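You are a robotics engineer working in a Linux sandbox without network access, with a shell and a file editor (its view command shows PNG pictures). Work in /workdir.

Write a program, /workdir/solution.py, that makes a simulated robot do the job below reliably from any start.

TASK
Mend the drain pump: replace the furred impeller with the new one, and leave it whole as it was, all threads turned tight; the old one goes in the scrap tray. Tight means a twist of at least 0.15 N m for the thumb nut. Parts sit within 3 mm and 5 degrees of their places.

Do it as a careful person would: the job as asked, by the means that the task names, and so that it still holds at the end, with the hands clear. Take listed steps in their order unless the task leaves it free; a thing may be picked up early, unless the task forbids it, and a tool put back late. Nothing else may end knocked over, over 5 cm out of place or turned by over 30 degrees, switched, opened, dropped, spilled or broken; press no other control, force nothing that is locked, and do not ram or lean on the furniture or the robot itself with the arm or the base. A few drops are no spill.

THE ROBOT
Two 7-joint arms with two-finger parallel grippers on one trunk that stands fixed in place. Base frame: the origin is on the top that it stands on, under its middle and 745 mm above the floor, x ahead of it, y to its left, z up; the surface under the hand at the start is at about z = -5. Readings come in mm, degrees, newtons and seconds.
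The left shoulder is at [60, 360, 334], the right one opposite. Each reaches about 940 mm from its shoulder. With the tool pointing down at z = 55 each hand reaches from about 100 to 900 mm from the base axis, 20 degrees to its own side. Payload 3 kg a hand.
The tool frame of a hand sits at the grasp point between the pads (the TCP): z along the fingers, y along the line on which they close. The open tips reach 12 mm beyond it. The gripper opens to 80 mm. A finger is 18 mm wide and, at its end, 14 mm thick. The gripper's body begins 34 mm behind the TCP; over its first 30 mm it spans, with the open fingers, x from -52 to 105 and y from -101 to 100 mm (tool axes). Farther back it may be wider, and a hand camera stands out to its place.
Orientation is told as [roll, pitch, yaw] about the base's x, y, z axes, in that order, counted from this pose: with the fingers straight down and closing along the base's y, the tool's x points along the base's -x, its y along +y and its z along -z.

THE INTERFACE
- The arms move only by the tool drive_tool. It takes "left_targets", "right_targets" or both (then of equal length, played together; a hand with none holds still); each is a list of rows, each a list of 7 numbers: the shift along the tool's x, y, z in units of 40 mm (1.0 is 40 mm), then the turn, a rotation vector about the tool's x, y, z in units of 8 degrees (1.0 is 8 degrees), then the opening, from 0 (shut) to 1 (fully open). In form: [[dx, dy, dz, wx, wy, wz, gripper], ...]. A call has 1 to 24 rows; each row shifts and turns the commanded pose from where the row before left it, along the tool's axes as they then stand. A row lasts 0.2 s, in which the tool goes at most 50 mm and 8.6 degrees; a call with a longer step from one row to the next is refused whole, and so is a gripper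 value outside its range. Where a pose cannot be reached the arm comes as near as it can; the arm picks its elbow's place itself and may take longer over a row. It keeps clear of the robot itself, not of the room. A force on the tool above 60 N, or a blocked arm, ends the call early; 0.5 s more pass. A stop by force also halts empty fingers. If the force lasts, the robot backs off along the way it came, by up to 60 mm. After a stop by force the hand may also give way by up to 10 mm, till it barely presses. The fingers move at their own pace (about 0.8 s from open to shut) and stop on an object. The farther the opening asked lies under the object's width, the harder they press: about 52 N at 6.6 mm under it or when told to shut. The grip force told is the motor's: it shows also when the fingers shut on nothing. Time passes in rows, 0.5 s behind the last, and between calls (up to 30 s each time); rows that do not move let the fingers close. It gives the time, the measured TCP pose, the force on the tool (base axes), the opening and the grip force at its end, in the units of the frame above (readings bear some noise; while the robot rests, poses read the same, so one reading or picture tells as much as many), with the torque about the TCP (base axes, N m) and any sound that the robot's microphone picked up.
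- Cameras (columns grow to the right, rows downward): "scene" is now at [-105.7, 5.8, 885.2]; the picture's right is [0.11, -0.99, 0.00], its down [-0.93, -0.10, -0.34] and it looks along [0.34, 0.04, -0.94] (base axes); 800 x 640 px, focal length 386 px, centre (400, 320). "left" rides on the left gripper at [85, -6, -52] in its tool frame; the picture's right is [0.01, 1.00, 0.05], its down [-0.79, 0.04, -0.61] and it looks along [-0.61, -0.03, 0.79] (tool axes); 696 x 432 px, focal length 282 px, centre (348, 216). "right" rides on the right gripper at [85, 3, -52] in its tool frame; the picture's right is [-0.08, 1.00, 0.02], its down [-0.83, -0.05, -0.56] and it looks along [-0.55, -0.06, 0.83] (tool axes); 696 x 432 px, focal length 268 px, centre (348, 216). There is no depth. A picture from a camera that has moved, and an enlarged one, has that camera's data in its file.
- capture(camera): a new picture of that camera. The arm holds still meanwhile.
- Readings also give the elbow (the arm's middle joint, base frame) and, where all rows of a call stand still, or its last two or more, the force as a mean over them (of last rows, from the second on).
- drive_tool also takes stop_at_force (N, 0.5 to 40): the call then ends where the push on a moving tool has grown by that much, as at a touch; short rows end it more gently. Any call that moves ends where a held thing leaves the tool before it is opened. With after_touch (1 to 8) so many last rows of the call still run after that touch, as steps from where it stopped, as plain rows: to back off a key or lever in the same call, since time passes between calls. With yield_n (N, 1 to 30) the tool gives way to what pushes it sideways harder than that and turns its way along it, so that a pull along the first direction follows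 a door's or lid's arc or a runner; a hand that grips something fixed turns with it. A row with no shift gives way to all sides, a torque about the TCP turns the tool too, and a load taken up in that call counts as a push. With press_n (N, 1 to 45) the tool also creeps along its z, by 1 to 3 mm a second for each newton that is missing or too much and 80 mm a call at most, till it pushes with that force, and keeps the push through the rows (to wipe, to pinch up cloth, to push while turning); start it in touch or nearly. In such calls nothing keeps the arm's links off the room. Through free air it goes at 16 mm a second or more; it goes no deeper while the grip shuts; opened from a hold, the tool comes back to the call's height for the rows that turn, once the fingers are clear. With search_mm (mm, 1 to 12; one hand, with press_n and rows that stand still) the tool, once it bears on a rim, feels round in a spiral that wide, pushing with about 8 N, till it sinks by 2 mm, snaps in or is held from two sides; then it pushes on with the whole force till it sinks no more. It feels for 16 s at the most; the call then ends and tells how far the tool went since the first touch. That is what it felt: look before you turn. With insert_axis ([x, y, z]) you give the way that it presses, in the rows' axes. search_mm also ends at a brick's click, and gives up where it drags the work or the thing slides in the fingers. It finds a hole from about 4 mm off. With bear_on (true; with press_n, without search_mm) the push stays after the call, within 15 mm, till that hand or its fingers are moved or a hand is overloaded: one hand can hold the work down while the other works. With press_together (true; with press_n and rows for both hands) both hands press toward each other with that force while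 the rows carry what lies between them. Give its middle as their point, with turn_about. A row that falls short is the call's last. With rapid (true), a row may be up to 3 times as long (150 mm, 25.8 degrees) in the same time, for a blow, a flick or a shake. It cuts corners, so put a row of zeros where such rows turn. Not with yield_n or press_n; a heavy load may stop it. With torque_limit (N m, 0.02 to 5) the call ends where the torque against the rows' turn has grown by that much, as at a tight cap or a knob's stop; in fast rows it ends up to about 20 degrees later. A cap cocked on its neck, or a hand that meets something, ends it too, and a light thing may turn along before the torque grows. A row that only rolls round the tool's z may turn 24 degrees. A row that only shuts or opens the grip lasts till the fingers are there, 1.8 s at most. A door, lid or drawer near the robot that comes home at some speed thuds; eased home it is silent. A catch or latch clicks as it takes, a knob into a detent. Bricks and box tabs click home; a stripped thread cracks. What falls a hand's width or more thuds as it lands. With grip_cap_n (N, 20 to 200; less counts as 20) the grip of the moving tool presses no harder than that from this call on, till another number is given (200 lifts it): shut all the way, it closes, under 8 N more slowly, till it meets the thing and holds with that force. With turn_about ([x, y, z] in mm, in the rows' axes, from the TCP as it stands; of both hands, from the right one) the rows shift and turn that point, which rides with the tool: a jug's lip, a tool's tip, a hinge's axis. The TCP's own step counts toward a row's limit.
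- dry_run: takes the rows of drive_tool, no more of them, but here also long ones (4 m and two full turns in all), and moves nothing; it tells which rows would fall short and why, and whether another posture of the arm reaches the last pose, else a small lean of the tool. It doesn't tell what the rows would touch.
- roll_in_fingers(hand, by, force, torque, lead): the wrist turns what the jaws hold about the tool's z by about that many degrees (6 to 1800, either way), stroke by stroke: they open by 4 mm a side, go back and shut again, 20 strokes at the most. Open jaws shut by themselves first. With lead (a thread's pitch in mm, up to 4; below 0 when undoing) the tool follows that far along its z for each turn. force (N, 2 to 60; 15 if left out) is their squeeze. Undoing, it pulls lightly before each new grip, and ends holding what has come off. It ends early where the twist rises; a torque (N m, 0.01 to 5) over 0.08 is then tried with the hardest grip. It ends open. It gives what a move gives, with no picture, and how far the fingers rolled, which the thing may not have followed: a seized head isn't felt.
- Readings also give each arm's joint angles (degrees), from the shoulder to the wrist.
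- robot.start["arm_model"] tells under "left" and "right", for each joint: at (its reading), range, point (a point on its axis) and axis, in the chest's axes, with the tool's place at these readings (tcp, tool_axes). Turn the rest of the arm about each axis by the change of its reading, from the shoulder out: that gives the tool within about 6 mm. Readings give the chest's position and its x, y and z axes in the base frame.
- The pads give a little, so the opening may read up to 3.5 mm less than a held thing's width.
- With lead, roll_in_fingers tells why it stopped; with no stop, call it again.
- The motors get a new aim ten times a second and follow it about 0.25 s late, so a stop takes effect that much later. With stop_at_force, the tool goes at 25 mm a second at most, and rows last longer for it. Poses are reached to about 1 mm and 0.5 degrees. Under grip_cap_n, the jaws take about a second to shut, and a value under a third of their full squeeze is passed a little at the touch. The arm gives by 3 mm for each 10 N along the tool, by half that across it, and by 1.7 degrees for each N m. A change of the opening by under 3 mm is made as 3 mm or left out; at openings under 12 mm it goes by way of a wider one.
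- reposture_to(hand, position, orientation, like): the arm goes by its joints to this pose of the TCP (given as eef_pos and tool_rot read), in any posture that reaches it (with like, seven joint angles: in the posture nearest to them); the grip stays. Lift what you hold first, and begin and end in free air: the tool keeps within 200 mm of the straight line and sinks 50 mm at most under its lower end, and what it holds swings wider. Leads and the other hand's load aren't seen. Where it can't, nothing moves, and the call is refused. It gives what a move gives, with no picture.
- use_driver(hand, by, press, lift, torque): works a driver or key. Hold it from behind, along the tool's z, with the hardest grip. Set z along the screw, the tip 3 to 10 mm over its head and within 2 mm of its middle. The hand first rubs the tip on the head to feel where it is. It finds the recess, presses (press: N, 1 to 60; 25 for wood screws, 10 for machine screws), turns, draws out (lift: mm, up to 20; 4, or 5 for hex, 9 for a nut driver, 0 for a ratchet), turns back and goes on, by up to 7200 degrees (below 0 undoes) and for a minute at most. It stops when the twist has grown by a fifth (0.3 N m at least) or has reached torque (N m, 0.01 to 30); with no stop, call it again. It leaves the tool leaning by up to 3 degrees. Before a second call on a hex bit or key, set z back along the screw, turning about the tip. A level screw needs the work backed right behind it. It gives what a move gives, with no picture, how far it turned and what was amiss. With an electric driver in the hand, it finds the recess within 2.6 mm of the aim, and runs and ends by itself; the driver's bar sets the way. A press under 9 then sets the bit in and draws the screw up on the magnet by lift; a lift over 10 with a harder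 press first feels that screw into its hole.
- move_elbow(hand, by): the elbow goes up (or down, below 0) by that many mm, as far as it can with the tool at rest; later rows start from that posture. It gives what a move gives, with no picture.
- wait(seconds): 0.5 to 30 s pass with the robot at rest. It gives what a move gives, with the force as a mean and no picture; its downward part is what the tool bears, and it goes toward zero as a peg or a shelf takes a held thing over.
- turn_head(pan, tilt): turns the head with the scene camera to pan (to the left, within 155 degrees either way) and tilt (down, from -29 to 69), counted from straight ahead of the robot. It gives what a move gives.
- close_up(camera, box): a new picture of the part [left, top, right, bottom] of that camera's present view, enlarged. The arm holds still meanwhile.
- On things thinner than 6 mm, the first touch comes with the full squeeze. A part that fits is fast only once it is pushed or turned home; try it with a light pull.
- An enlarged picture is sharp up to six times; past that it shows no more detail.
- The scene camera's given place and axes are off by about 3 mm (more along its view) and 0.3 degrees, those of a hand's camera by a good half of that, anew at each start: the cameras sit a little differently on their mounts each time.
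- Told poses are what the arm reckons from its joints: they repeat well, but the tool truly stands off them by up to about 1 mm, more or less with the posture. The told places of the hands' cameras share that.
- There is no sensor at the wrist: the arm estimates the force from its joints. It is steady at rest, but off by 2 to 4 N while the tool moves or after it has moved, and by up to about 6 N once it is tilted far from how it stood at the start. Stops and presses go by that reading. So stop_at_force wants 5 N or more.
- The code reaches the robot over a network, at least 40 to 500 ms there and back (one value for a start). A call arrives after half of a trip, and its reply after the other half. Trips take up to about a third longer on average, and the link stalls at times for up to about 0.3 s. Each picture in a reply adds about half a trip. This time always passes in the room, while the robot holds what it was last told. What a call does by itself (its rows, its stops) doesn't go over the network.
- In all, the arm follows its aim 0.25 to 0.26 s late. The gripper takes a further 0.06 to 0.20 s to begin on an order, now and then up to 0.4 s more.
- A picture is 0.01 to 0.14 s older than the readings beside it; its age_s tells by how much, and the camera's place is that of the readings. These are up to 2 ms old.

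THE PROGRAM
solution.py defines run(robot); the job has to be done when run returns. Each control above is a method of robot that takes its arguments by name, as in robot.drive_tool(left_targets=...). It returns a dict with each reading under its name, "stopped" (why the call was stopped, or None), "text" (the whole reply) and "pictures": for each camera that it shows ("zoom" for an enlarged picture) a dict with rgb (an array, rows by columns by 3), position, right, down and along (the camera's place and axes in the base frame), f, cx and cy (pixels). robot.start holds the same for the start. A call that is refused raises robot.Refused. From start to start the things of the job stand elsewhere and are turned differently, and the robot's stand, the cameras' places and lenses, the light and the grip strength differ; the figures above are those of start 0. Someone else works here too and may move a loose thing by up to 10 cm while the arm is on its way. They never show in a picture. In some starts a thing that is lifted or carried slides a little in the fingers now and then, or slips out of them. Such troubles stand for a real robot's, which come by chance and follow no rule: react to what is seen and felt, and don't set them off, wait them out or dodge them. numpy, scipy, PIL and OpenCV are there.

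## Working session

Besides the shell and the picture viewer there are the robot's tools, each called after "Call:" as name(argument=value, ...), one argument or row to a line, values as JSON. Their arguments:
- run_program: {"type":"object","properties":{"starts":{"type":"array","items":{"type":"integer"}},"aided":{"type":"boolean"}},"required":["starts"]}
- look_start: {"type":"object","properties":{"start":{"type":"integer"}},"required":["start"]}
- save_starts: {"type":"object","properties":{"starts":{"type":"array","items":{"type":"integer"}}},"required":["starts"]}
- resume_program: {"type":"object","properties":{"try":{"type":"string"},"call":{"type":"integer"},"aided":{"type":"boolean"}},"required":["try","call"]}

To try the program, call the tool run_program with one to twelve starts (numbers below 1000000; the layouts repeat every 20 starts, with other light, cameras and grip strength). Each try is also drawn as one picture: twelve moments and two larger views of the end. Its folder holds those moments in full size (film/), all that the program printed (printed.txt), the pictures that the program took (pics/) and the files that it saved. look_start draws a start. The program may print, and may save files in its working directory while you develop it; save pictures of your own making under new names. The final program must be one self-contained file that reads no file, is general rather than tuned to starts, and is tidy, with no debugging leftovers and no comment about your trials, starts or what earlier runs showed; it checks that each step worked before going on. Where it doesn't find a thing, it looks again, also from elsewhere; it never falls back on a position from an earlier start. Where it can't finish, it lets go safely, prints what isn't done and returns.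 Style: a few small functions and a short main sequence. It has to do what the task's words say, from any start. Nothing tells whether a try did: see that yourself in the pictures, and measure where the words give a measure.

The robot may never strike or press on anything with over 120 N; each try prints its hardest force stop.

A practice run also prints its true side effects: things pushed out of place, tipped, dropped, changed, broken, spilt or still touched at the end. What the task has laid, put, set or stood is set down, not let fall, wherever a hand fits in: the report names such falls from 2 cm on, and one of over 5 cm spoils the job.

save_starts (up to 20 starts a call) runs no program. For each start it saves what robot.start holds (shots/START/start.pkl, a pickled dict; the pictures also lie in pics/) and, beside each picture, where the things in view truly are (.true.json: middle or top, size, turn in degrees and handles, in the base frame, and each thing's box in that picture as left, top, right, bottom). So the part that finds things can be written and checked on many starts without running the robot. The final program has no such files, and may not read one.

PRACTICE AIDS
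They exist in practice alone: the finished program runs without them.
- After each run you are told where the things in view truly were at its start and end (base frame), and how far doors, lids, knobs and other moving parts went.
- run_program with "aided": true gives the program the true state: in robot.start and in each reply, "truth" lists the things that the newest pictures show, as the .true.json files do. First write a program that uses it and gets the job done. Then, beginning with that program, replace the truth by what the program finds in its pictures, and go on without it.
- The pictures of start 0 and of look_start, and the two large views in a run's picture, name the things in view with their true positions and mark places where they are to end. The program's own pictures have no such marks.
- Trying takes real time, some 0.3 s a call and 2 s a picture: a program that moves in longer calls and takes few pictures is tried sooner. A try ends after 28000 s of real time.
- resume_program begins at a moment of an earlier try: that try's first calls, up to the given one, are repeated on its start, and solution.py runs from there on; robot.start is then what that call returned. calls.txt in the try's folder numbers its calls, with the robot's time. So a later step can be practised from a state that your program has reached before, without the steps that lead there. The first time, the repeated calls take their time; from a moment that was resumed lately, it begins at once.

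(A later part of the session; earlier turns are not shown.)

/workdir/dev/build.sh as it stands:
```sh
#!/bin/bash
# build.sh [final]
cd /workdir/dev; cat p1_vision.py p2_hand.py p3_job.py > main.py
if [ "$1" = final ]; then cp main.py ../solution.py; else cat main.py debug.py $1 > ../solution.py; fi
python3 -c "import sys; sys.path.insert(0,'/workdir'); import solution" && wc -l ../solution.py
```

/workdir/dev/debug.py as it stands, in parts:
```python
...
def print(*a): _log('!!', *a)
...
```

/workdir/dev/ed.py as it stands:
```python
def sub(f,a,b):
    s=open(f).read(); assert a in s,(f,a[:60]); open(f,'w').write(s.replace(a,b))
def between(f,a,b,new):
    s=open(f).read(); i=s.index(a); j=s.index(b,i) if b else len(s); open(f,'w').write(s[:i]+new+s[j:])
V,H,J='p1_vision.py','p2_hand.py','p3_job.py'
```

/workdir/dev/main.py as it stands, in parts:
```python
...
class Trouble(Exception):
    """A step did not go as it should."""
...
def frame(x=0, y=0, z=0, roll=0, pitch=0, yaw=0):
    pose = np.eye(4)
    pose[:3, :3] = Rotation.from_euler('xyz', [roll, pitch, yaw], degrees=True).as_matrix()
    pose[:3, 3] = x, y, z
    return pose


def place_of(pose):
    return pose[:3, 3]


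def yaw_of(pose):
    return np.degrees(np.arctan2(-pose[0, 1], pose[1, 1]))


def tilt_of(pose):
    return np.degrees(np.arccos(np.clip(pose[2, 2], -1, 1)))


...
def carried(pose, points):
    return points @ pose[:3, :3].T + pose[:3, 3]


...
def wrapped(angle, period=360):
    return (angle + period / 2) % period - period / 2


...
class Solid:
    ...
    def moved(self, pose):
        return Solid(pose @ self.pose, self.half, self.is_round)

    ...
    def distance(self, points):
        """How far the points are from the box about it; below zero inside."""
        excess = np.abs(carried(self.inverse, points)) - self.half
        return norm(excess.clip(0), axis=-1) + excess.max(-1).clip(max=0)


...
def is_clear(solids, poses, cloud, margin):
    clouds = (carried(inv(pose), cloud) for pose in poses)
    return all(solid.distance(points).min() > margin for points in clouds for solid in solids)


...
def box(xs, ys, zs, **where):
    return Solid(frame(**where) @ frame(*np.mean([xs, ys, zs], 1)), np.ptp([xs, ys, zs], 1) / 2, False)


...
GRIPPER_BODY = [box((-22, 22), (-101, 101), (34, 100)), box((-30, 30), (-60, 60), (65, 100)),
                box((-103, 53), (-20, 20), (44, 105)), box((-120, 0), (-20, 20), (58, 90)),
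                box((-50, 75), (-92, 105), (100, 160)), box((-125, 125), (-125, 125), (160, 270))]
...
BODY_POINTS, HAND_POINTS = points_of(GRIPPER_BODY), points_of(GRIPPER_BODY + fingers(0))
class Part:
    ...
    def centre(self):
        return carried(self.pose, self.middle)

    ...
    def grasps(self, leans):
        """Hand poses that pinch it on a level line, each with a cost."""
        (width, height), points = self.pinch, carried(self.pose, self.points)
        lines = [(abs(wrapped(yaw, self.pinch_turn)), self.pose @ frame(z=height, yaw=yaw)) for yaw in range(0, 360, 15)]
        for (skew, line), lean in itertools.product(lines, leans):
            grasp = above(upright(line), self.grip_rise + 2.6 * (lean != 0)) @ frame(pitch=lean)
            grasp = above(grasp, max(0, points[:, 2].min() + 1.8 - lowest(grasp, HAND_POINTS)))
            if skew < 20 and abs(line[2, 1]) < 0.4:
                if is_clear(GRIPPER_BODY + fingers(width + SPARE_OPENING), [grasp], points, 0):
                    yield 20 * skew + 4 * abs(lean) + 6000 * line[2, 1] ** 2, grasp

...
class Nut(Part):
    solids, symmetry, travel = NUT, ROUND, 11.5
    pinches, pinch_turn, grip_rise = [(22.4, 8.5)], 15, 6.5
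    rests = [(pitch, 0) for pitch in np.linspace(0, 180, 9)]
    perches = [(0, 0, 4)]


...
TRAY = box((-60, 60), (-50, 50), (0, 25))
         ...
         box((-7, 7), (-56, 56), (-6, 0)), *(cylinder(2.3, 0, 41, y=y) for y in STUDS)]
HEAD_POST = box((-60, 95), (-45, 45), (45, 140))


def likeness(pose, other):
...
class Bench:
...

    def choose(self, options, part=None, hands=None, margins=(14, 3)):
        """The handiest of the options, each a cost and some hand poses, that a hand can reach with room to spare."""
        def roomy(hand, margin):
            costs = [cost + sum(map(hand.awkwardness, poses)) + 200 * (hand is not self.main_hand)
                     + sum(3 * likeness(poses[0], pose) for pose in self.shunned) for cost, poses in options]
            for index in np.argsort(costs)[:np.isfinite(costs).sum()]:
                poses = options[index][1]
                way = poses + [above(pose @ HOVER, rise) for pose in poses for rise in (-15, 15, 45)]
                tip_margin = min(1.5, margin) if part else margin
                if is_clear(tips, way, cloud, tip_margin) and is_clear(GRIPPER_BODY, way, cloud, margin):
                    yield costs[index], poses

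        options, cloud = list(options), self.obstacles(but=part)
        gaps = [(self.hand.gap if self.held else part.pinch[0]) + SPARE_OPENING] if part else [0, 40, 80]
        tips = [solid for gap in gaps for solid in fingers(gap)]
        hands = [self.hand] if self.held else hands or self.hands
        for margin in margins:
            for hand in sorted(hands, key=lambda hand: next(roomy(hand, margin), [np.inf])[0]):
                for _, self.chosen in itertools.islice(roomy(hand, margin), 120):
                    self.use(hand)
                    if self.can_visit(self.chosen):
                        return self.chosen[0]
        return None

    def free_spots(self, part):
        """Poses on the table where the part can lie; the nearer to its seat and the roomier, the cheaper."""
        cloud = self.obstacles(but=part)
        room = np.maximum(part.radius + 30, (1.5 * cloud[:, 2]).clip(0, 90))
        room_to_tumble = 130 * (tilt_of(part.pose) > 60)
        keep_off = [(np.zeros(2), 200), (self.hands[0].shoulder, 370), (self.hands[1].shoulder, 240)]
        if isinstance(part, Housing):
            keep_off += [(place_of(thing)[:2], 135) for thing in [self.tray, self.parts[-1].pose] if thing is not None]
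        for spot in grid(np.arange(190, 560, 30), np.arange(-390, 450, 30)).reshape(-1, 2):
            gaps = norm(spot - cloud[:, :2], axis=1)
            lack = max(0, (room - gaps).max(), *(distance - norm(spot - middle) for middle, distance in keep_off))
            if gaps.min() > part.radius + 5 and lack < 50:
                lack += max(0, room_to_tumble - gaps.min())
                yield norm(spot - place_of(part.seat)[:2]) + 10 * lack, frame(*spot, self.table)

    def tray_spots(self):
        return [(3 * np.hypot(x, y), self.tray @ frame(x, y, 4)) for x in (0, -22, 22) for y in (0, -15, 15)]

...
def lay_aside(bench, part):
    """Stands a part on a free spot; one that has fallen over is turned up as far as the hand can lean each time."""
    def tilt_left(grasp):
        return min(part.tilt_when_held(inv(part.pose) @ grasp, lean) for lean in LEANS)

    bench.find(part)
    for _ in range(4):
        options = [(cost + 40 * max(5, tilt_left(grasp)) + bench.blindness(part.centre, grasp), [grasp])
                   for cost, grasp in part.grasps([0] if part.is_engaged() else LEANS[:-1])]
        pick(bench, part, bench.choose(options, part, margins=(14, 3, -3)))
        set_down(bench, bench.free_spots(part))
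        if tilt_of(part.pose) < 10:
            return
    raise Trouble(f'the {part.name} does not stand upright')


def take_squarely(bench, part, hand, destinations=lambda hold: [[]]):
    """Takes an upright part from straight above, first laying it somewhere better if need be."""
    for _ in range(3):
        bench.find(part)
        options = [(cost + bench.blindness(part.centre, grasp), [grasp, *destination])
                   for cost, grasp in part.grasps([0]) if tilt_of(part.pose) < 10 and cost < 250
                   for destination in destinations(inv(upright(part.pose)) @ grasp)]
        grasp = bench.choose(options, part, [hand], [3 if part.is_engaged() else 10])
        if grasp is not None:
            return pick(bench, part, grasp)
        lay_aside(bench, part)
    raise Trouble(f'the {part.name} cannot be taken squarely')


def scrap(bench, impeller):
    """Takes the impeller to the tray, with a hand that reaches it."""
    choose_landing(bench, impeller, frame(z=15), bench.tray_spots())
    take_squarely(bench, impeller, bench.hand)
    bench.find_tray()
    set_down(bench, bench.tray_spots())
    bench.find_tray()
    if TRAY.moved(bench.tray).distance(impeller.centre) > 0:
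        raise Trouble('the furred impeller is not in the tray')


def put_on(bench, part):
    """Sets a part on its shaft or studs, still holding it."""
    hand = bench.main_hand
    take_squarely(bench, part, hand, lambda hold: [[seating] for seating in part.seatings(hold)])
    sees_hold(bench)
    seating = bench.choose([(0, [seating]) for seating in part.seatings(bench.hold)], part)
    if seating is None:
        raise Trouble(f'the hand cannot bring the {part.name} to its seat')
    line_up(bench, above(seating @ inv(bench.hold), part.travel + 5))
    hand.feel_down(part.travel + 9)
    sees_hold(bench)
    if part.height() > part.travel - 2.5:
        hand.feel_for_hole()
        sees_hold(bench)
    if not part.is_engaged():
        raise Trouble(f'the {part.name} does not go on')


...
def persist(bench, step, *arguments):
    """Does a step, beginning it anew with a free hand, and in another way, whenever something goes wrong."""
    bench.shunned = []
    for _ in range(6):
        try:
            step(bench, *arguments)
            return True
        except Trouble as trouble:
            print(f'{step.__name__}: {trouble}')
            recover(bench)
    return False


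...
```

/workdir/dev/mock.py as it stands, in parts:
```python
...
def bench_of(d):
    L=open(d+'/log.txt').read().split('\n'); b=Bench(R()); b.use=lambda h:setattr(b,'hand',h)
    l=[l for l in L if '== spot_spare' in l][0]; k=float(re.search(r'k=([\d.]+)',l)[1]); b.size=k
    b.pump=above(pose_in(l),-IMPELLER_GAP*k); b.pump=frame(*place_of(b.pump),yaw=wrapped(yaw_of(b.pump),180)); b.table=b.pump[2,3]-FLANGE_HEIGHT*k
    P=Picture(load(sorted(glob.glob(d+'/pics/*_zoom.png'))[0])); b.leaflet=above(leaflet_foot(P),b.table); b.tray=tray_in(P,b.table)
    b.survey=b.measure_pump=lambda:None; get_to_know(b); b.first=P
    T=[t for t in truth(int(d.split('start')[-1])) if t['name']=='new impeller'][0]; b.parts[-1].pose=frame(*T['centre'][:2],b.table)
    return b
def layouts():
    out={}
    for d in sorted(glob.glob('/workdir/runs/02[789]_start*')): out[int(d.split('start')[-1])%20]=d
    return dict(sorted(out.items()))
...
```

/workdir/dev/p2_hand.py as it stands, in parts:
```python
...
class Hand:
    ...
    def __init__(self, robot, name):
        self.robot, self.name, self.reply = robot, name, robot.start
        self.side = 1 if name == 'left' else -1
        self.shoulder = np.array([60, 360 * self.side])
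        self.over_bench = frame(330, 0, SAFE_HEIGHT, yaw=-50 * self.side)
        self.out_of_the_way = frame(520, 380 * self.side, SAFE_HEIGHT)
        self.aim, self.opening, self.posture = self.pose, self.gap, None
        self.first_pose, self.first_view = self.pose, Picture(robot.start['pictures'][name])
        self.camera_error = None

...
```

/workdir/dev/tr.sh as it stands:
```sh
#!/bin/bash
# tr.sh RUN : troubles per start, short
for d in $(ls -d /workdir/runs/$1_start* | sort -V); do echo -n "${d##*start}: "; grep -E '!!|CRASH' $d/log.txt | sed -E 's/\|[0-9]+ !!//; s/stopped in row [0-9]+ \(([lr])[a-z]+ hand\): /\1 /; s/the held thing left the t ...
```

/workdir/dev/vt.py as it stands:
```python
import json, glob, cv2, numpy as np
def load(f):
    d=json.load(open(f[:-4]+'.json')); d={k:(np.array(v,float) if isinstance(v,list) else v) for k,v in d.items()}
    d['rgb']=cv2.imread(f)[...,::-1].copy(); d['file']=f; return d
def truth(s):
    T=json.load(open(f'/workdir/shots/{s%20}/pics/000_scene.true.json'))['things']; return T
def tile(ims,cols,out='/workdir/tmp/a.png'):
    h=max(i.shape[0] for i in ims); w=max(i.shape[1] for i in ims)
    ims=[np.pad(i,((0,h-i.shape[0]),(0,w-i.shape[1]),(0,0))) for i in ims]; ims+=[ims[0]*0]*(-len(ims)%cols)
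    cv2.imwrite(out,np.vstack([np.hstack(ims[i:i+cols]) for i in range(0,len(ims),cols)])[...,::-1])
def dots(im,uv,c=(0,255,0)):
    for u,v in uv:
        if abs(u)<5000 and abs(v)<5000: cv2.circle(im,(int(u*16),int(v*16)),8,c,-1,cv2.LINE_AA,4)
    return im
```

```bash
cd /workdir/dev; cat > /tmp/e.py <<'E'
from ed import *
sub(J,"""        lines = [(abs(wrapped(yaw, self.pinch_turn)), self.pose @ frame(z=height, yaw=yaw)) for yaw in range(0, 360, 15)]
        for (skew, line), lean in itertools.product(lines, leans):
""","""        for yaw, lean in itertools.product(range(0, 360, 15), leans):
            skew, line = abs(wrapped(yaw, self.pinch_turn)), self.pose @ frame(z=height, yaw=yaw)
""")
sub(J,"    perches = [(0, 0, 4)]\n","    perches = [(0, 0, 4), (0, 28, 0), (0, -28, 0)]\n")
sub(J,"HEAD_POST = box((-60, 95), (-45, 45), (45, 140))\n","HEAD_POST = box((-60, 95), (-45, 45), (45, 140))\nWALL_BEHIND_PUMP = 440\n")
sub(J,"""    def choose(self, options""","""    def keeps_off_wall(self, poses):
        return all(carried(inv(self.pump) @ pose, BODY_POINTS)[:, 0].max() < WALL_BEHIND_PUMP for pose in poses)

    def choose(self, options""")
sub(J,"""                if is_clear(tips, way, cloud, tip_margin) and is_clear(GRIPPER_BODY, way, cloud, margin):
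                    yield costs[index], poses
""","""                if is_clear(tips, way, cloud, tip_margin) and is_clear(GRIPPER_BODY, way, cloud, margin):
                    if self.keeps_off_wall(way):
                        yield costs[index], poses
""")
sub(J,"""        keep_off = [(np.zeros(2), 200), (self.hands[0].shoulder, 370), (self.hands[1].shoulder, 240)]
""","""        keep_off = [(hand.shoulder, 370 if hand is self.main_hand else 240) for hand in self.hands] + [((0, 0), 200)]
""")
sub(J,"""    def tray_spots(self):""","""    def is_in_tray(self, part):
        return TRAY.moved(self.tray).distance(np.r_[part.centre[:2], self.table + 10]) < 0

    def tray_spots(self):""")
sub(J,"""        if tilt_of(part.pose) < 10:
            return
    raise Trouble(f'the {part.name} does not stand upright')""","""        if tilt_of(part.pose) < 10 and not bench.is_in_tray(part):
            return
    raise Trouble(f'the {part.name} does not stand upright on the table')""")
sub(J,"""    if TRAY.moved(bench.tray).distance(impeller.centre) > 0:""","""    if not bench.is_in_tray(impeller):""")
sub(J,'''    """Takes an upright part from straight above, first laying it somewhere better if need be."""
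''','''    """Takes an upright part from straight above, first laying it somewhere better if need be."""
    bench.main_hand = hand
''')
sub(J,"""    hand = bench.main_hand
    take_squarely""","""    hand = bench.hands[0]
    take_squarely""")
sub(J,"    for _ in range(6):\n        try:","    for _ in range(9):\n        try:")
sub(J,"        except Trouble as trouble:","        except (Trouble, bench.robot.Refused, ValueError, cv2.error) as trouble:")
E
PYTHONPATH=.:$PYTHONPATH python3 /tmp/e.py; ./build.sh; awk 'length>120' main.py; cat > /tmp/t.py <<'E'
from mock import *
for s,d in layouts().items():
    b=bench_of(d); print(s, np.round(place_of(b.pump)), round(yaw_of(b.pump),1), [round(carried(inv(b.pump)@h.out_of_the_way,BODY_POINTS)[:,0].max()) for h in b.hands], [round(carried(inv(b.pump)@h.over_bench,BODY_POINTS)[:,0].max()) for h in b.hands])
E
PYTHONPATH=.:$PYTHONPATH python3 /tmp/t.py; grep -h "== spot_spare" ../runs/036*/log.txt ../runs/029*/log.txt | cut -c1-100
```

```text
1211 ../solution.py
0 [289.  16.  55.] -2.2 [376, 347] [217, 218]
1 [306. -26.  54.] -6.7 [392, 304] [194, 197]
2 [337.  48.  55.] 3.3 [290, 334] [167, 165]
3 [250.  42.  51.] -1.8 [412, 388] [257, 258]
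4 [307. 105.  60.] 6.1 [298, 379] [188, 185]
5 [332. -34.  61.] -6.3 [362, 279] [167, 171]
6 [264. 134.  52.] 4.5 [349, 409] [232, 230]
7 [239.  22.  55.] -0.1 [407, 405] [267, 267]
8 [273. 200.  58.] 6.6 [317, 405] [211, 207]
9 [311. 117.  58.] -1.0 [345, 331] [197, 197]
10 [318.  65.  59.] 5.5 [295, 367] [182, 179]
11 [254.   5.  58.] -6.8 [449, 359] [250, 253]
12 [313. 188.  61.] -0.3 [335, 331] [194, 194]
13 [191.  28.  58.] 6.0 [422, 502] [312, 309]
14 [306.  46.  57.] 0.8 [335, 346] [200, 200]
15 [292.  90.  56.] -5.7 [410, 334] [220, 223]
16 [290.  81.  54.] -3.2 [387, 344] [219, 221]
17 [204. 166.  54.] 0.9 [434, 446] [299, 299]
18 [330. 139.  54.] 3.9 [288, 340] [168, 166]
19 [244.  76.  55.] -6.6 [465, 377] [267, 270]
22|51 == spot_spare new impeller seat [204.4 165.9 56.5]y1.1t0.0 k=0.9706 table=-7.6 real=126
22|56 == spot_spare new impeller seat [330.6 138.8 57.5]y3.7t0.0 k=0.9698 table=-6.5 real=131
22|59 == spot_spare new impeller seat [243.8 76.3 57.0]y-6.5t0.0 k=0.9830 table=-7.9 real=133
22|49 == spot_spare new impeller seat [289.1 15.9 58.3]y-2.3t0.0 k=0.9717 table=-5.8 real=121
22|48 == spot_spare new impeller seat [307.2 -25.9 56.2]y-6.6t0.0 k=0.9973 table=-9.6 real=112
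22|58 == spot_spare new impeller seat [336.8 48.0 57.6]y3.2t0.0 k=0.9943 table=-8.1 real=120
22|54 == spot_spare new impeller seat [249.9 42.0 56.9]y-1.7t0.0 k=1.0014 table=-9.2 real=132
22|51 == spot_spare new impeller seat [306.8 104.3 61.5]y6.2t0.0 k=0.9712 table=-2.6 real=109
22|49 == spot_spare new impeller seat [330.5 -34.1 63.9]y-6.0t0.0 k=0.9931 table=-1.6 real=119
22|56 == spot_spare new impeller seat [263.9 133.9 54.9]y4.3t0.0 k=0.9672 table=-9.0 real=109
22|50 == spot_spare new impeller seat [190.9 27.6 60.9]y6.0t0.0 k=1.0385 table=-7.6 real=139
22|46 == spot_spare new impeller seat [290.5 81.2 56.6]y-3.2t0.0 k=0.9944 table=-9.0 real=106
22|46 == spot_spare new impeller seat [204.5 166.4 56.6]y0.9t0.0 k=0.9666 table=-7.2 real=142
22|43 == spot_spare new impeller seat [329.6 138.7 56.1]y3.9t0.0 k=0.9756 table=-8.3 real=127
22|47 == spot_spare new impeller seat [244.5 75.7 57.5]y-6.6t0.0 k=0.9785 table=-7.0 real=130
22|43 == spot_spare new impeller seat [288.7 15.9 58.0]y-2.2t0.0 k=0.9721 table=-6.2 real=127
22|48 == spot_spare new impeller seat [306.1 -26.3 56.5]y-6.7t0.0 k=0.9954 table=-9.2 real=131
22|48 == spot_spare new impeller seat [336.7 48.3 57.2]y3.3t0.0 k=0.9946 table=-8.4 real=138
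22|45 == spot_spare new impeller seat [249.9 42.0 54.1]y-1.8t0.0 k=1.0128 table=-12.8 real=143
22|48 == spot_spare new impeller seat [307.1 104.7 62.2]y6.1t0.0 k=0.9700 table=-1.9 real=149
22|49 == spot_spare new impeller seat [332.4 -34.0 63.9]y-6.3t0.0 k=0.9930 table=-1.6 real=130
22|47 == spot_spare new impeller seat [239.1 21.6 57.8]y-0.1t0.0 k=1.0300 table=-10.2 real=146
```

```bash
cd /workdir/dev; sed -i 's/frame(520, 380 \* self.side, SAFE_HEIGHT)/frame(505, 380 * self.side, SAFE_HEIGHT)/' p2_hand.py; grep -c "keeps_off_wall\|is_in_tray" p3_job.py; ./build.sh; tail -3 ../solution.py
```

```text
5
1211 ../solution.py
def run(robot):
    try: _run(_Spy(robot)); _log('== END', f'real={_time.time() - _S["t0"]:.0f}')
    except Exception: _log('CRASH', _tb.format_exc()); _bi.print('CRASH', _tb.format_exc()[-300:])
```

Call:
run_program(
  starts=[100,101,102,103,104,105,106,107,108,109,111,113],
  aided=false,
)

```text
start 100: the program ran to its end; ended at 1531 s after 471 calls; force stops 0; side effects: none; picture: runs/037_start100/film.png
truly, at the start (base frame, mm): new impeller middle [101.0, -19.0, 5.0], turned -101.0 degrees; pump housing middle [276.0, 16.0, 81.0], turned -92.0 degrees; thumb nut middle [291.0, 62.0, 91.0], turned -92.0 degrees; thumb nut middle [287.0, -31.0, 92.0], turned 112.0 degrees; scrap tray top [336.0, -116.0, -1.0], turned -8.0 degrees; leaflet middle [536.0, -71.0, 126.0], turned -88.0 degrees; scrap tray middle [336.0, -116.0, 8.0], turned -8.0 degrees
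truly, at the end (base frame, mm): pump housing middle [276.0, 16.0, 81.0], turned -92.0 degrees; thumb nut middle [291.0, 62.0, 91.0], turned -148.0 degrees; thumb nut middle [287.0, -31.0, 91.0], turned 160.0 degrees; furred impeller middle [337.0, -117.0, 9.0], turned -68.0 degrees; scrap tray top [336.0, -116.0, -1.0], turned -8.0 degrees

start 101: the program ran to its end; ended at 1305 s after 478 calls; force stops 0; side effects: none; picture: runs/037_start101/film.png
truly, at the start (base frame, mm): new impeller middle [280.0, -134.0, 2.0], turned 69.0 degrees; pump housing middle [293.0, -24.0, 79.0], turned -97.0 degrees; thumb nut middle [312.0, 21.0, 90.0], turned -97.0 degrees; thumb nut middle [301.0, -73.0, 91.0], turned 28.0 degrees; scrap tray top [286.0, -319.0, -4.0], turned 28.0 degrees; leaflet middle [590.0, 10.0, 134.0], turned -101.0 degrees; scrap tray middle [286.0, -319.0, 4.0], turned 28.0 degrees
truly, at the end (base frame, mm): pump housing middle [293.0, -25.0, 79.0], turned -97.0 degrees; thumb nut middle [312.0, 21.0, 90.0], turned 90.0 degrees; thumb nut middle [301.0, -73.0, 90.0], turned 175.0 degrees; furred impeller middle [285.0, -317.0, 6.0], turned -92.0 degrees; scrap tray top [286.0, -319.0, -4.0], turned 28.0 degrees

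start 102: the program ran to its end; ended at 1335 s after 460 calls; force stops 0; side effects: none; picture: runs/037_start102/film.png
truly, at the start (base frame, mm): new impeller middle [424.0, -50.0, 3.0], turned -148.0 degrees; pump housing middle [323.0, 47.0, 80.0], turned -87.0 degrees; thumb nut middle [334.0, 96.0, 92.0], turned -148.0 degrees; thumb nut middle [339.0, 1.0, 91.0], turned -87.0 degrees; scrap tray top [389.0, -142.0, -3.0], turned -41.0 degrees; leaflet middle [581.0, -50.0, 127.0], turned -86.0 degrees; scrap tray middle [389.0, -142.0, 5.0], turned -41.0 degrees
truly, at the end (base frame, mm): pump housing middle [323.0, 47.0, 80.0], turned -87.0 degrees; thumb nut middle [334.0, 96.0, 91.0], turned 120.0 degrees; thumb nut middle [339.0, 1.0, 91.0], turned 176.0 degrees; furred impeller middle [389.0, -142.0, 7.0], turned -131.0 degrees; scrap tray top [389.0, -142.0, -3.0], turned -41.0 degrees

start 103: the program ran to its end; ended at 1246 s after 520 calls; force stops 0; side effects: none; picture: runs/037_start103/film.png
truly, at the start (base frame, mm): new impeller middle [241.0, -131.0, 0.0], turned -58.0 degrees; pump housing middle [236.0, 42.0, 79.0], turned -92.0 degrees; thumb nut middle [251.0, 90.0, 91.0], turned -73.0 degrees; thumb nut middle [248.0, -7.0, 91.0], turned -118.0 degrees; scrap tray top [114.0, -139.0, -6.0], turned 143.0 degrees; leaflet middle [523.0, 51.0, 117.0], turned -88.0 degrees
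truly, at the end (base frame, mm): pump housing middle [235.0, 42.0, 79.0], turned -92.0 degrees; thumb nut middle [251.0, 90.0, 90.0], turned -132.0 degrees; thumb nut middle [248.0, -7.0, 90.0], turned -91.0 degrees; furred impeller middle [115.0, -136.0, 4.0], turned -128.0 degrees; scrap tray top [114.0, -139.0, -6.0], turned 143.0 degrees

start 104: the program ran to its end; ended at 1114 s after 426 calls; force stops 0; side effects: none; picture: runs/037_start104/film.png
truly, at the start (base frame, mm): new impeller middle [225.0, 28.0, 8.0], turned -161.0 degrees; pump housing middle [294.0, 103.0, 84.0], turned -84.0 degrees; thumb nut middle [302.0, 151.0, 95.0], turned -58.0 degrees; thumb nut middle [312.0, 58.0, 95.0], turned -84.0 degrees; scrap tray top [229.0, -129.0, 2.0], turned -76.0 degrees; leaflet middle [563.0, 170.0, 134.0], turned -98.0 degrees; scrap tray middle [229.0, -129.0, 11.0], turned -76.0 degrees
truly, at the end (base frame, mm): pump housing middle [294.0, 103.0, 84.0], turned -84.0 degrees; thumb nut middle [302.0, 151.0, 95.0], turned 74.0 degrees; thumb nut middle [312.0, 58.0, 95.0], turned -156.0 degrees; furred impeller middle [229.0, -128.0, 12.0], turned -106.0 degrees; scrap tray top [229.0, -129.0, 2.0], turned -76.0 degrees; leaflet middle [563.0, 170.0, 134.0], turned -98.0 degrees

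start 105: the program ran to its end; ended at 1574 s after 578 calls; force stops 0; side effects: none; picture: runs/037_start105/film.png
truly, at the start (base frame, mm): new impeller middle [314.0, -238.0, 9.0], turned -142.0 degrees; pump housing middle [317.0, -33.0, 86.0], turned -96.0 degrees; thumb nut middle [335.0, 13.0, 98.0], turned 146.0 degrees; thumb nut middle [326.0, -81.0, 97.0], turned -96.0 degrees; scrap tray top [219.0, -250.0, 3.0], turned 85.0 degrees; leaflet middle [525.0, -153.0, 135.0], turned -106.0 degrees
truly, at the end (base frame, mm): pump housing middle [317.0, -33.0, 86.0], turned -96.0 degrees; thumb nut middle [335.0, 13.0, 97.0], turned 152.0 degrees; thumb nut middle [326.0, -81.0, 97.0], turned 145.0 degrees; furred impeller middle [220.0, -249.0, 13.0], turned -125.0 degrees; scrap tray top [219.0, -250.0, 3.0], turned 85.0 degrees; leaflet middle [525.0, -153.0, 135.0], turned -106.0 degrees

start 106: the program ran to its end; ended at 1261 s after 487 calls; force stops 0; side effects: none; picture: runs/037_start106/film.png
truly, at the start (base frame, mm): new impeller middle [149.0, 95.0, 1.0], turned -98.0 degrees; pump housing middle [250.0, 133.0, 77.0], turned -86.0 degrees; thumb nut middle [260.0, 180.0, 88.0], turned 8.0 degrees; thumb nut middle [267.0, 88.0, 89.0], turned 104.0 degrees; scrap tray top [262.0, -154.0, -5.0], turned -22.0 degrees; leaflet middle [582.0, 80.0, 131.0], turned -88.0 degrees
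truly, at the end (base frame, mm): pump housing middle [251.0, 133.0, 77.0], turned -86.0 degrees; thumb nut middle [260.0, 180.0, 87.0], turned 120.0 degrees; thumb nut middle [267.0, 88.0, 87.0], turned -161.0 degrees; furred impeller middle [261.0, -152.0, 5.0], turned -112.0 degrees; scrap tray top [262.0, -154.0, -5.0], turned -22.0 degrees

start 107: the program ran to its end; ended at 1283 s after 478 calls; force stops 0; side effects: none; picture: runs/037_start107/film.png
truly, at the start (base frame, mm): new impeller middle [80.0, -139.0, 1.0], turned 11.0 degrees; pump housing middle [225.0, 21.0, 81.0], turned -90.0 degrees; thumb nut middle [239.0, 71.0, 93.0], turned -108.0 degrees; thumb nut middle [239.0, -28.0, 94.0], turned -143.0 degrees; scrap tray top [342.0, -145.0, -5.0], turned 116.0 degrees; leaflet middle [546.0, -31.0, 123.0], turned -98.0 degrees
truly, at the end (base frame, mm): pump housing middle [224.0, 21.0, 81.0], turned -90.0 degrees; thumb nut middle [239.0, 71.0, 93.0], turned -123.0 degrees; thumb nut middle [239.0, -28.0, 93.0], turned -22.0 degrees; furred impeller middle [341.0, -145.0, 5.0], turned -123.0 degrees; scrap tray top [342.0, -145.0, -5.0], turned 116.0 degrees

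start 108: the program ran to its end; ended at 1260 s after 411 calls; force stops 0; side effects: none; picture: runs/037_start108/film.png
truly, at the start (base frame, mm): new impeller middle [136.0, 121.0, 6.0], turned 162.0 degrees; pump housing middle [260.0, 198.0, 83.0], turned -83.0 degrees; thumb nut middle [267.0, 246.0, 94.0], turned 3.0 degrees; thumb nut middle [278.0, 153.0, 93.0], turned -83.0 degrees; scrap tray top [300.0, 11.0, 0.0], turned -74.0 degrees; leaflet middle [513.0, 337.0, 133.0], turned -87.0 degrees; scrap tray middle [300.0, 11.0, 9.0], turned -74.0 degrees
truly, at the end (base frame, mm): pump housing middle [260.0, 198.0, 83.0], turned -83.0 degrees; thumb nut middle [267.0, 246.0, 93.0], turned -174.0 degrees; thumb nut middle [278.0, 153.0, 93.0], turned 50.0 degrees; furred impeller middle [301.0, 11.0, 10.0], turned -104.0 degrees; scrap tray top [301.0, 12.0, 0.0], turned -74.0 degrees; leaflet middle [513.0, 337.0, 133.0], turned -87.0 degrees

start 109: the program ran to its end; ended at 1102 s after 407 calls; force stops 0; side effects: none; picture: runs/037_start109/film.png
truly, at the start (base frame, mm): new impeller middle [322.0, -60.0, 3.0], turned -173.0 degrees; pump housing middle [297.0, 117.0, 83.0], turned -91.0 degrees; thumb nut middle [311.0, 166.0, 95.0], turned -159.0 degrees; thumb nut middle [310.0, 68.0, 94.0], turned -91.0 degrees; scrap tray top [348.0, -200.0, -3.0], turned -94.0 degrees; leaflet middle [581.0, 48.0, 133.0], turned -107.0 degrees
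truly, at the end (base frame, mm): pump housing middle [297.0, 116.0, 83.0], turned -91.0 degrees; thumb nut middle [311.0, 166.0, 94.0], turned -151.0 degrees; thumb nut middle [310.0, 68.0, 94.0], turned 39.0 degrees; furred impeller middle [348.0, -200.0, 7.0], turned -124.0 degrees; scrap tray top [349.0, -200.0, -3.0], turned -94.0 degrees

start 111: the program ran to its end; ended at 1543 s after 486 calls; force stops 0; side effects: none; picture: runs/037_start111/film.png
truly, at the start (base frame, mm): new impeller middle [275.0, -162.0, 4.0], turned -96.0 degrees; pump housing middle [240.0, 6.0, 84.0], turned -97.0 degrees; thumb nut middle [259.0, 53.0, 95.0], turned -97.0 degrees; thumb nut middle [248.0, -44.0, 96.0], turned 71.0 degrees; scrap tray top [137.0, -217.0, -2.0], turned -97.0 degrees; leaflet middle [518.0, -45.0, 118.0], turned -107.0 degrees
truly, at the end (base frame, mm): pump housing middle [240.0, 6.0, 84.0], turned -96.0 degrees; thumb nut middle [259.0, 53.0, 95.0], turned 160.0 degrees; thumb nut middle [248.0, -44.0, 95.0], turned -161.0 degrees; furred impeller middle [138.0, -217.0, 8.0], turned -128.0 degrees; scrap tray top [137.0, -217.0, -2.0], turned -97.0 degrees

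start 113: the program ran to its end; ended at 1382 s after 462 calls; force stops 0; side effects: none; picture: runs/037_start113/film.png
truly, at the start (base frame, mm): new impeller middle [155.0, -171.0, 3.0], turned -130.0 degrees; pump housing middle [177.0, 26.0, 85.0], turned -84.0 degrees; thumb nut middle [186.0, 77.0, 97.0], turned -169.0 degrees; thumb nut middle [196.0, -21.0, 96.0], turned -84.0 degrees; scrap tray top [293.0, -180.0, -3.0], turned -103.0 degrees; leaflet middle [510.0, 57.0, 123.0], turned -90.0 degrees; scrap tray middle [293.0, -180.0, 6.0], turned -103.0 degrees
truly, at the end (base frame, mm): pump housing middle [177.0, 27.0, 84.0], turned -84.0 degrees; thumb nut middle [186.0, 77.0, 96.0], turned 113.0 degrees; thumb nut middle [196.0, -21.0, 96.0], turned 164.0 degrees; furred impeller middle [293.0, -180.0, 7.0], turned -103.0 degrees; scrap tray top [294.0, -181.0, -3.0], turned -103.0 degrees
```

```bash
cd /workdir; cp dev/main.py dev/old/main_037.py; dev/tr.sh 037 | cut -c1-400; for d in runs/037_start*; do echo -n "${d##*start}: "; grep -E "roll_ .*'by': (60|900)" $d/log.txt | sed -E "s/.*'by': ([0-9]+).*j\[[^]]*\] (.{0,25}).* ([-0-9.]+) *$/\1:\2:\3/" | tr '\n' ';' | cut -c1-330; echo; done
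```

```text
100: ; 301 fit_housing: r SLIP
101: 
102: ; 216 fit_impeller: r SLIP
103: ; 369 fit_nut: r SLIP+
104: 
105: ; 60 r SLIP; 84 nut is not where it should be; 406 fit_housing: r SLIP
106: 
107: ; 324 fit_housing: r SLIP
108: 
109: 
111: 
113: 
100: 900::900.0;900::900.0;900:the twist at the wrist ro:644.0;60:the twist at the wrist ro:2.0;900::900.0;900::900.0;900:the twist at the wrist ro:582.0;60:the twist at the wrist ro:1.0;

101: 900::900.0;900::900.0;900:the twist at the wrist ro:386.0;60:the twist at the wrist ro:2.0;900::900.0;900::900.0;900:the twist at the wrist ro:343.0;60::60.0;

102: 900::900.0;900::900.0;900:the twist at the wrist ro:402.0;60:the twist at the wrist ro:2.0;900::900.0;900::900.0;900:the twist at the wrist ro:375.0;60:the twist at the wrist ro:27.0;

103: 900::900.0;900::900.0;900:the twist at the wrist ro:22.0;60::60.0;900::900.0;900:the twist at the wrist ro:877.0;60::60.0;

104: 900::900.0;900::900.0;900:the twist at the wrist ro:32.0;60:the twist at the wrist ro:2.0;900::900.0;900::900.0;900:the twist at the wrist ro:17.0;60:the twist at the wrist ro:2.0;

105: 900::900.0;900::900.0;900:the twist at the wrist ro:375.0;60:the twist at the wrist ro:1.0;900::900.0;900::900.0;900:the twist at the wrist ro:308.0;60:the twist at the wrist ro:17.0;

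106: 900::900.0;900::900.0;900:the twist at the wrist ro:262.0;60:the twist at the wrist ro:2.0;900::900.0;900::900.0;900:the twist at the wrist ro:226.0;60:the twist at the wrist ro:17.0;

107: 900::900.0;900::900.0;900:the twist at the wrist ro:402.0;60:the twist at the wrist ro:1.0;900::900.0;900::900.0;900:the twist at the wrist ro:360.0;60:the twist at the wrist ro:2.0;

108: 900::900.0;900::900.0;900:the twist at the wrist ro:724.0;60:the twist at the wrist ro:47.0;900::900.0;900::900.0;900:the twist at the wrist ro:689.0;60:the twist at the wrist ro:17.0;

109: 900::900.0;900::900.0;900:the twist at the wrist ro:2.0;60:the twist at the wrist ro:1.0;900::900.0;900:the twist at the wrist ro:871.0;60:the twist at the wrist ro:11.0;

111: 900::900.0;900::900.0;900:the twist at the wrist ro:465.0;60:the twist at the wrist ro:2.0;900::900.0;900::900.0;900:the twist at the wrist ro:412.0;60:the twist at the wrist ro:17.0;

113: 900::900.0;900::900.0;900:the twist at the wrist ro:274.0;60:the twist at the wrist ro:2.0;900::900.0;900::900.0;900:the twist at the wrist ro:213.0;60:the twist at the wrist ro:13.0;
```

View /workdir/runs/037_start105/film.png

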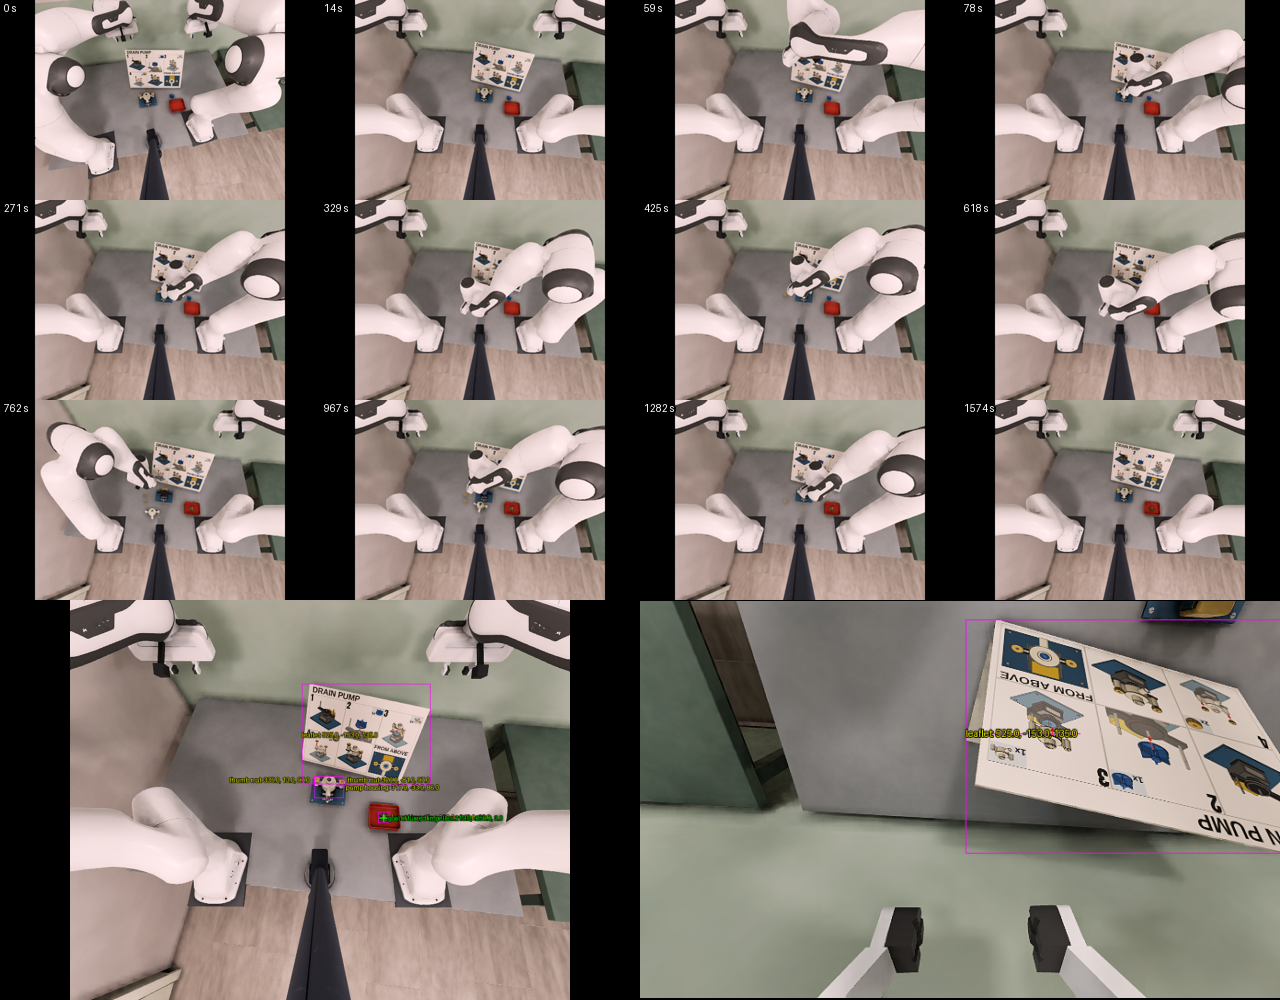

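```bash
cd /workdir; for s in 101 103 108; do grep -E -A1 "roll_ .*'by': (60|900)" runs/037_start$s/log.txt | grep -v '^--' | sed -E 's/ j\[[^]]*\]//; s/ +/ /g' | cut -c1-190 | tail -16; echo; done; grep -h -o "heard.*" runs/037*/log.txt | sort | uniq -c; tail -22 runs/037_start103/calls.txt | cut -c1-220 | head -12
```

```text
408|950 * roll_ r {'by': 900} [300.3 -73.2 101.1] [0.8 0.2 52.2] F[-1 1 -0] Tz 0.27 gap 33.9 900.0
409|950 m75 thumb n 0.72 [300.4 -72.7 85.8]y172.8t0.3 d[-0.1 0.1 -1.9] c0.84
411|1012 * roll_ r {'by': 900} [300.2 -73.4 98.1] [-0.8 0.4 52.6] F[-3 1 -0] Tz 0.22 gap 33.9 900.0
412|1012 m76 thumb n 0.71 [300.7 -72.4 84.1]y173.1t0.3 d[0.3 0.2 -1.6] c0.83
414|1049 * roll_ r {'by': 900} [300.4 -73.3 98.3] [-0.3 0.0 80.2] F[-0 1 1] Tz 0.13 gap 32.8 the twist at the wrist rose to the torque asked for 386.0
415|1049 m77 thumb n 0.70 [300.4 -72.5 83.2]y173.0t0.2 d[-0.3 -0.0 -1.0] c0.94
417|1062 * roll_ r {'by': 60} [300.8 -72.1 98.5] [0.1 0.0 67.4] F[-1 0 1] Tz 0.21 gap 32.8 the twist at the wrist rose to the torque asked for 2.0
418|1062 m78 thumb n 0.69 [300.5 -72.6 83.7]y172.8t0.2 d[0.1 -0.1 0.5] c0.82
462|1174 * roll_ r {'by': 900} [311.7 21.5 98.6] [-0.6 0.0 53.0] F[-1 0 1] Tz 0.25 gap 32.9 900.0
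463|1174 m90 thumb n 0.70 [311.8 22.1 85.9]y142.7t0.2 d[-0.1 -0.1 -2.0] c0.94
465|1236 * roll_ r {'by': 900} [311.6 21.5 98.0] [-0.4 -0.7 51.9] F[-0 2 1] Tz 0.24 gap 32.8 900.0
466|1236 m91 thumb n 0.69 [312.0 22.3 84.2]y142.8t0.2 d[0.2 0.2 -1.8] c0.94
468|1275 * roll_ r {'by': 900} [311.6 21.5 98.2] [0.2 0.0 111.1] F[-1 0 1] Tz 0.31 gap 32.8 the twist at the wrist rose to the torque asked for 343.0
469|1275 m92 thumb n 0.68 [310.9 22.2 83.4]y143.0t0.3 d[-1.1 -0.1 -0.8] c0.95
471|1292 * roll_ r {'by': 60} [312.5 22.5 98.0] [0.0 -0.2 48.9] F[-1 1 -0] Tz 0.18 gap 32.8 60.0
472|1292 m93 thumb n 0.73 [312.1 22.1 83.2]y142.6t0.2 d[1.2 -0.0 -0.2] c0.94

424|884 * roll_ r {'by': 900} [247.9 -7.0 100.4] [-0.8 -0.6 58.0] F[1 1 2] Tz -0.1 gap 33.0 900.0
425|884 m80 thumb n 0.68 [248.1 -6.3 85.6]y-61.5t0.6 d[-0.3 -0.2 -1.8] c0.81
427|947 * roll_ r {'by': 900} [248.3 -6.3 99.4] [0.0 -1.0 57.9] F[-1 2 0] Tz -0.05 gap 33.0 900.0
428|947 m81 thumb n 0.70 [248.4 -6.1 83.6]y-61.5t0.4 d[0.3 0.2 -2.0] c0.81
430|961 * roll_ r {'by': 900} [248.3 -6.5 98.9] [0.1 0.2 21.3] F[1 -1 -0] Tz -0.09 gap 33.0 the twist at the wrist rose to the torque asked for 22.0
431|961 m82 thumb n 0.75 [248.4 -6.4 83.7]y-62.2t0.3 d[-0.0 -0.3 0.1] c0.95
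433|978 * roll_ r {'by': 60} [248.2 -6.7 98.2] [0.1 0.1 22.3] F[-1 -0 0] Tz -0.14 gap 33.3 60.0
434|978 m83 thumb n 0.75 [248.7 -6.5 83.3]y-61.6t0.2 d[0.3 -0.1 -0.4] c0.94
506|1142 * roll_ r {'by': 900} [250.2 89.7 100.1] [-0.2 -0.5 -2.2] F[-1 1 2] Tz -0.12 gap 33.0 900.0
507|1142 m99 thumb n 0.71 [251.2 89.6 85.5]y118.0t0.3 d[0.9 0.3 -2.0] c0.96
509|1215 * roll_ r {'by': 900} [250.6 89.5 98.4] [-0.1 0.3 34.5] F[-2 2 -1] Tz -0.12 gap 33.0 the twist at the wrist rose to the torque asked for 877.0
510|1215 m100 thumb n 0.73 [251.2 89.7 83.7]y118.4t0.3 d[-0.0 0.0 -1.8] c0.95
512|1233 * roll_ r {'by': 60} [251.1 89.6 98.2] [0.0 0.2 -27.1] F[-1 1 0] Tz -0.13 gap 33.0 60.0
513|1233 m101 thumb n 0.73 [251.1 89.5 83.9]y117.7t0.4 d[-0.1 -0.1 0.1] c0.94

345|864 * roll_ r {'by': 900} [278.5 153.3 105.1] [0.5 -0.3 65.9] F[1 1 0] Tz 0.09 gap 32.3 900.0
346|864 m66 thumb n 0.68 [278.4 153.4 90.7]y126.3t0.3 d[-0.1 -0.0 -1.4] c0.41
348|927 * roll_ r {'by': 900} [278.2 152.8 103.5] [0.0 0.4 65.4] F[1 -0 0] Tz -0.13 gap 32.3 900.0
349|927 m67 thumb n 0.71 [278.4 153.3 88.6]y126.9t0.3 d[0.0 -0.1 -2.1] c0.45
351|988 * roll_ r {'by': 900} [278.3 153.4 100.8] [-0.1 -0.2 102.7] F[1 1 -0] Tz -0.18 gap 32.3 the twist at the wrist rose to the torque asked for 724.0
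352|988 m68 thumb n 0.74 [278.5 153.4 87.2]y126.6t0.1 d[0.1 0.0 -1.5] c0.47
354|1005 * roll_ r {'by': 60} [278.4 153.3 101.4] [0.0 -0.1 89.7] F[2 0 -0] Tz -0.09 gap 32.3 the twist at the wrist rose to the torque asked for 47.0
355|1005 m69 thumb n 0.79 [278.5 153.3 87.2]y126.2t0.0 d[0.0 -0.1 0.0] c0.45
394|1110 * roll_ r {'by': 900} [267.5 246.1 105.6] [0.0 0.7 66.3] F[2 0 -2] Tz 0.01 gap 32.3 900.0
395|1110 m79 thumb n 0.71 [267.6 246.3 90.8]y156.4t0.2 d[0.1 -0.2 -1.7] c0.87
397|1173 * roll_ r {'by': 900} [267.8 247.0 103.7] [-0.2 0.5 65.6] F[1 0 -0] Tz -0.06 gap 32.3 900.0
398|1173 m80 thumb n 0.71 [267.6 246.3 89.1]y156.5t0.2 d[0.0 -0.0 -1.7] c0.89
400|1231 * roll_ r {'by': 900} [267.4 246.3 103.1] [-0.2 0.0 133.0] F[1 -1 -0] Tz 0.01 gap 32.3 the twist at the wrist rose to the torque asked for 689.0
401|1231 m81 thumb n 0.68 [267.1 246.6 87.3]y157.0t0.6 d[-0.5 0.4 -1.8] c0.80
403|1246 * roll_ r {'by': 60} [267.3 246.8 101.7] [-0.1 -0.1 111.4] F[2 -1 -0] Tz 0.09 gap 32.3 the twist at the wrist rose to the torque asked for 17.0
404|1246 m82 thumb n 0.69 [267.0 247.8 86.8]y156.6t2.8 d[-0.1 1.2 -0.5] c0.84

      1 heard: thud
499 1081.9 s drive_tool
500 1082.7 s drive_tool
501 1082.8 s close_up
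502 1083.8 s drive_tool
503 1086.0 s drive_tool
504 1086.1 s close_up
505 1087.1 s drive_tool
506 1142.0 s roll_in_fingers
507 1142.1 s close_up
508 1143.2 s drive_tool
509 1215.4 s roll_in_fingers
510 1215.5 s close_up
```

```bash
cd /workdir; cat > solution.py <<'E'
import numpy as np
def run(robot):
    def yaw():
        r = robot.capture(camera='right'); p = np.array([250.6, 89.5])
        t = [t for t in r['truth'] if t['name'] == 'thumb nut']
        t = min(t, key=lambda t: np.linalg.norm(np.array(t['centre'][:2]) - p)) if t else None
        return t and (t['centre'], t['yaw'])
    print('start', yaw())
    for by, tq in ((60, .26), (60, .26), (60, .22), (60, .19), (60, .17), (-20, .12), (-20, .15), (-20, .17), (-20, .2), (-20, .26), (-90, 1), (200, .07), (60, .1), (60, .13), (60, .15), (60, .17), (60, .2), (60, .23), (60, .26)):
        r = robot.roll_in_fingers(hand='right', by=by, force=30, lead=0.7 * np.sign(by), torque=tq)
        print(by, tq, (r['stopped'] or '')[:50], r.get('fingers rolled'), r['right_eef_pos'][2], yaw())
E
```

```text
(no output)
```

Call:
resume_program(
  try="037_start103",
  call=511,
  aided=true,
)

```text
start 103: the program ran to its end; ended at 1474 s after 39 calls; force stops 0; side effects: the hand isn't clear of dp housing; picture: runs/038_start103/film.png
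truly, at the start (base frame, mm): new impeller middle [241.0, -131.0, 0.0], turned -58.0 degrees; pump housing middle [236.0, 42.0, 79.0], turned -92.0 degrees; thumb nut middle [251.0, 90.0, 91.0], turned -73.0 degrees; thumb nut middle [248.0, -7.0, 91.0], turned -118.0 degrees; scrap tray top [114.0, -139.0, -6.0], turned 143.0 degrees; leaflet middle [523.0, 51.0, 117.0], turned -88.0 degrees
truly, at the end (base frame, mm): pump housing middle [235.0, 42.0, 79.0], turned -92.0 degrees; thumb nut middle [251.0, 90.0, 90.0], turned -132.0 degrees; thumb nut middle [248.0, -7.0, 90.0], turned -87.0 degrees; furred impeller middle [115.0, -136.0, 4.0], turned -128.0 degrees; scrap tray top [114.0, -139.0, -6.0], turned 143.0 degrees; leaflet middle [523.0, 51.0, 117.0], turned -88.0 degrees; scrap tray middle [114.0, -139.0, 3.0], turned 143.0 degrees
start ([251.0, 90.0, 90.0], -128.0)
60 0.26  60.0 98.4 ([251.0, 90.0, 90.0], -132.0)
60 0.26  60.0 97.9 ([251.0, 90.0, 90.0], -132.0)
60 0.22 the twist at the wrist rose to the torque asked fo 41.0 97.9 ([251.0, 90.0, 90.0], -133.0)
60 0.19 the twist at the wrist rose to the torque asked fo 1.0 97.9 ([251.0, 90.0, 90.0], -133.0)
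60 0.17 the twist at the wrist rose to the torque asked fo 1.0 97.9 ([251.0, 90.0, 90.0], -133.0)
-20 0.12 the twist at the wrist rose to the torque asked fo -2.0 97.8 ([251.0, 90.0, 90.0], -132.0)
-20 0.15 the twist at the wrist rose to the torque asked fo -1.0 97.7 ([251.0, 90.0, 90.0], -131.0)
-20 0.17 the twist at the wrist rose to the torque asked fo -2.0 97.4 ([251.0, 90.0, 90.0], -129.0)
-20 0.2 the twist at the wrist rose to the torque asked fo -12.0 97.3 ([251.0, 90.0, 90.0], -116.0)
-20 0.26  -20.0 97.3 ([251.0, 90.0, 90.0], -97.0)
-90 1  -90.0 98.3 ([251.0, 90.0, 90.0], -7.0)
200 0.07 the twist at the wrist rose to the torque asked fo 75.0 98.2 ([251.0, 90.0, 90.0], -84.0)
60 0.1 the twist at the wrist rose to the torque asked fo 2.0 98.1 ([251.0, 90.0, 90.0], -94.0)
60 0.13 the twist at the wrist rose to the torque asked fo 13.0 97.9 ([251.0, 90.0, 90.0], -112.0)
60 0.15 the twist at the wrist rose to the torque asked fo 2.0 97.8 ([251.0, 90.0, 90.0], -117.0)
60 0.17 the twist at the wrist rose to the torque asked fo 2.0 97.7 ([251.0, 90.0, 90.0], -120.0)
60 0.2 the twist at the wrist rose to the torque asked fo 2.0 97.4 ([251.0, 90.0, 90.0], -129.0)
60 0.23  60.0 98.2 ([251.0, 90.0, 90.0], -132.0)
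60 0.26  60.0 98.2 ([251.0, 90.0, 90.0], -132.0)
```

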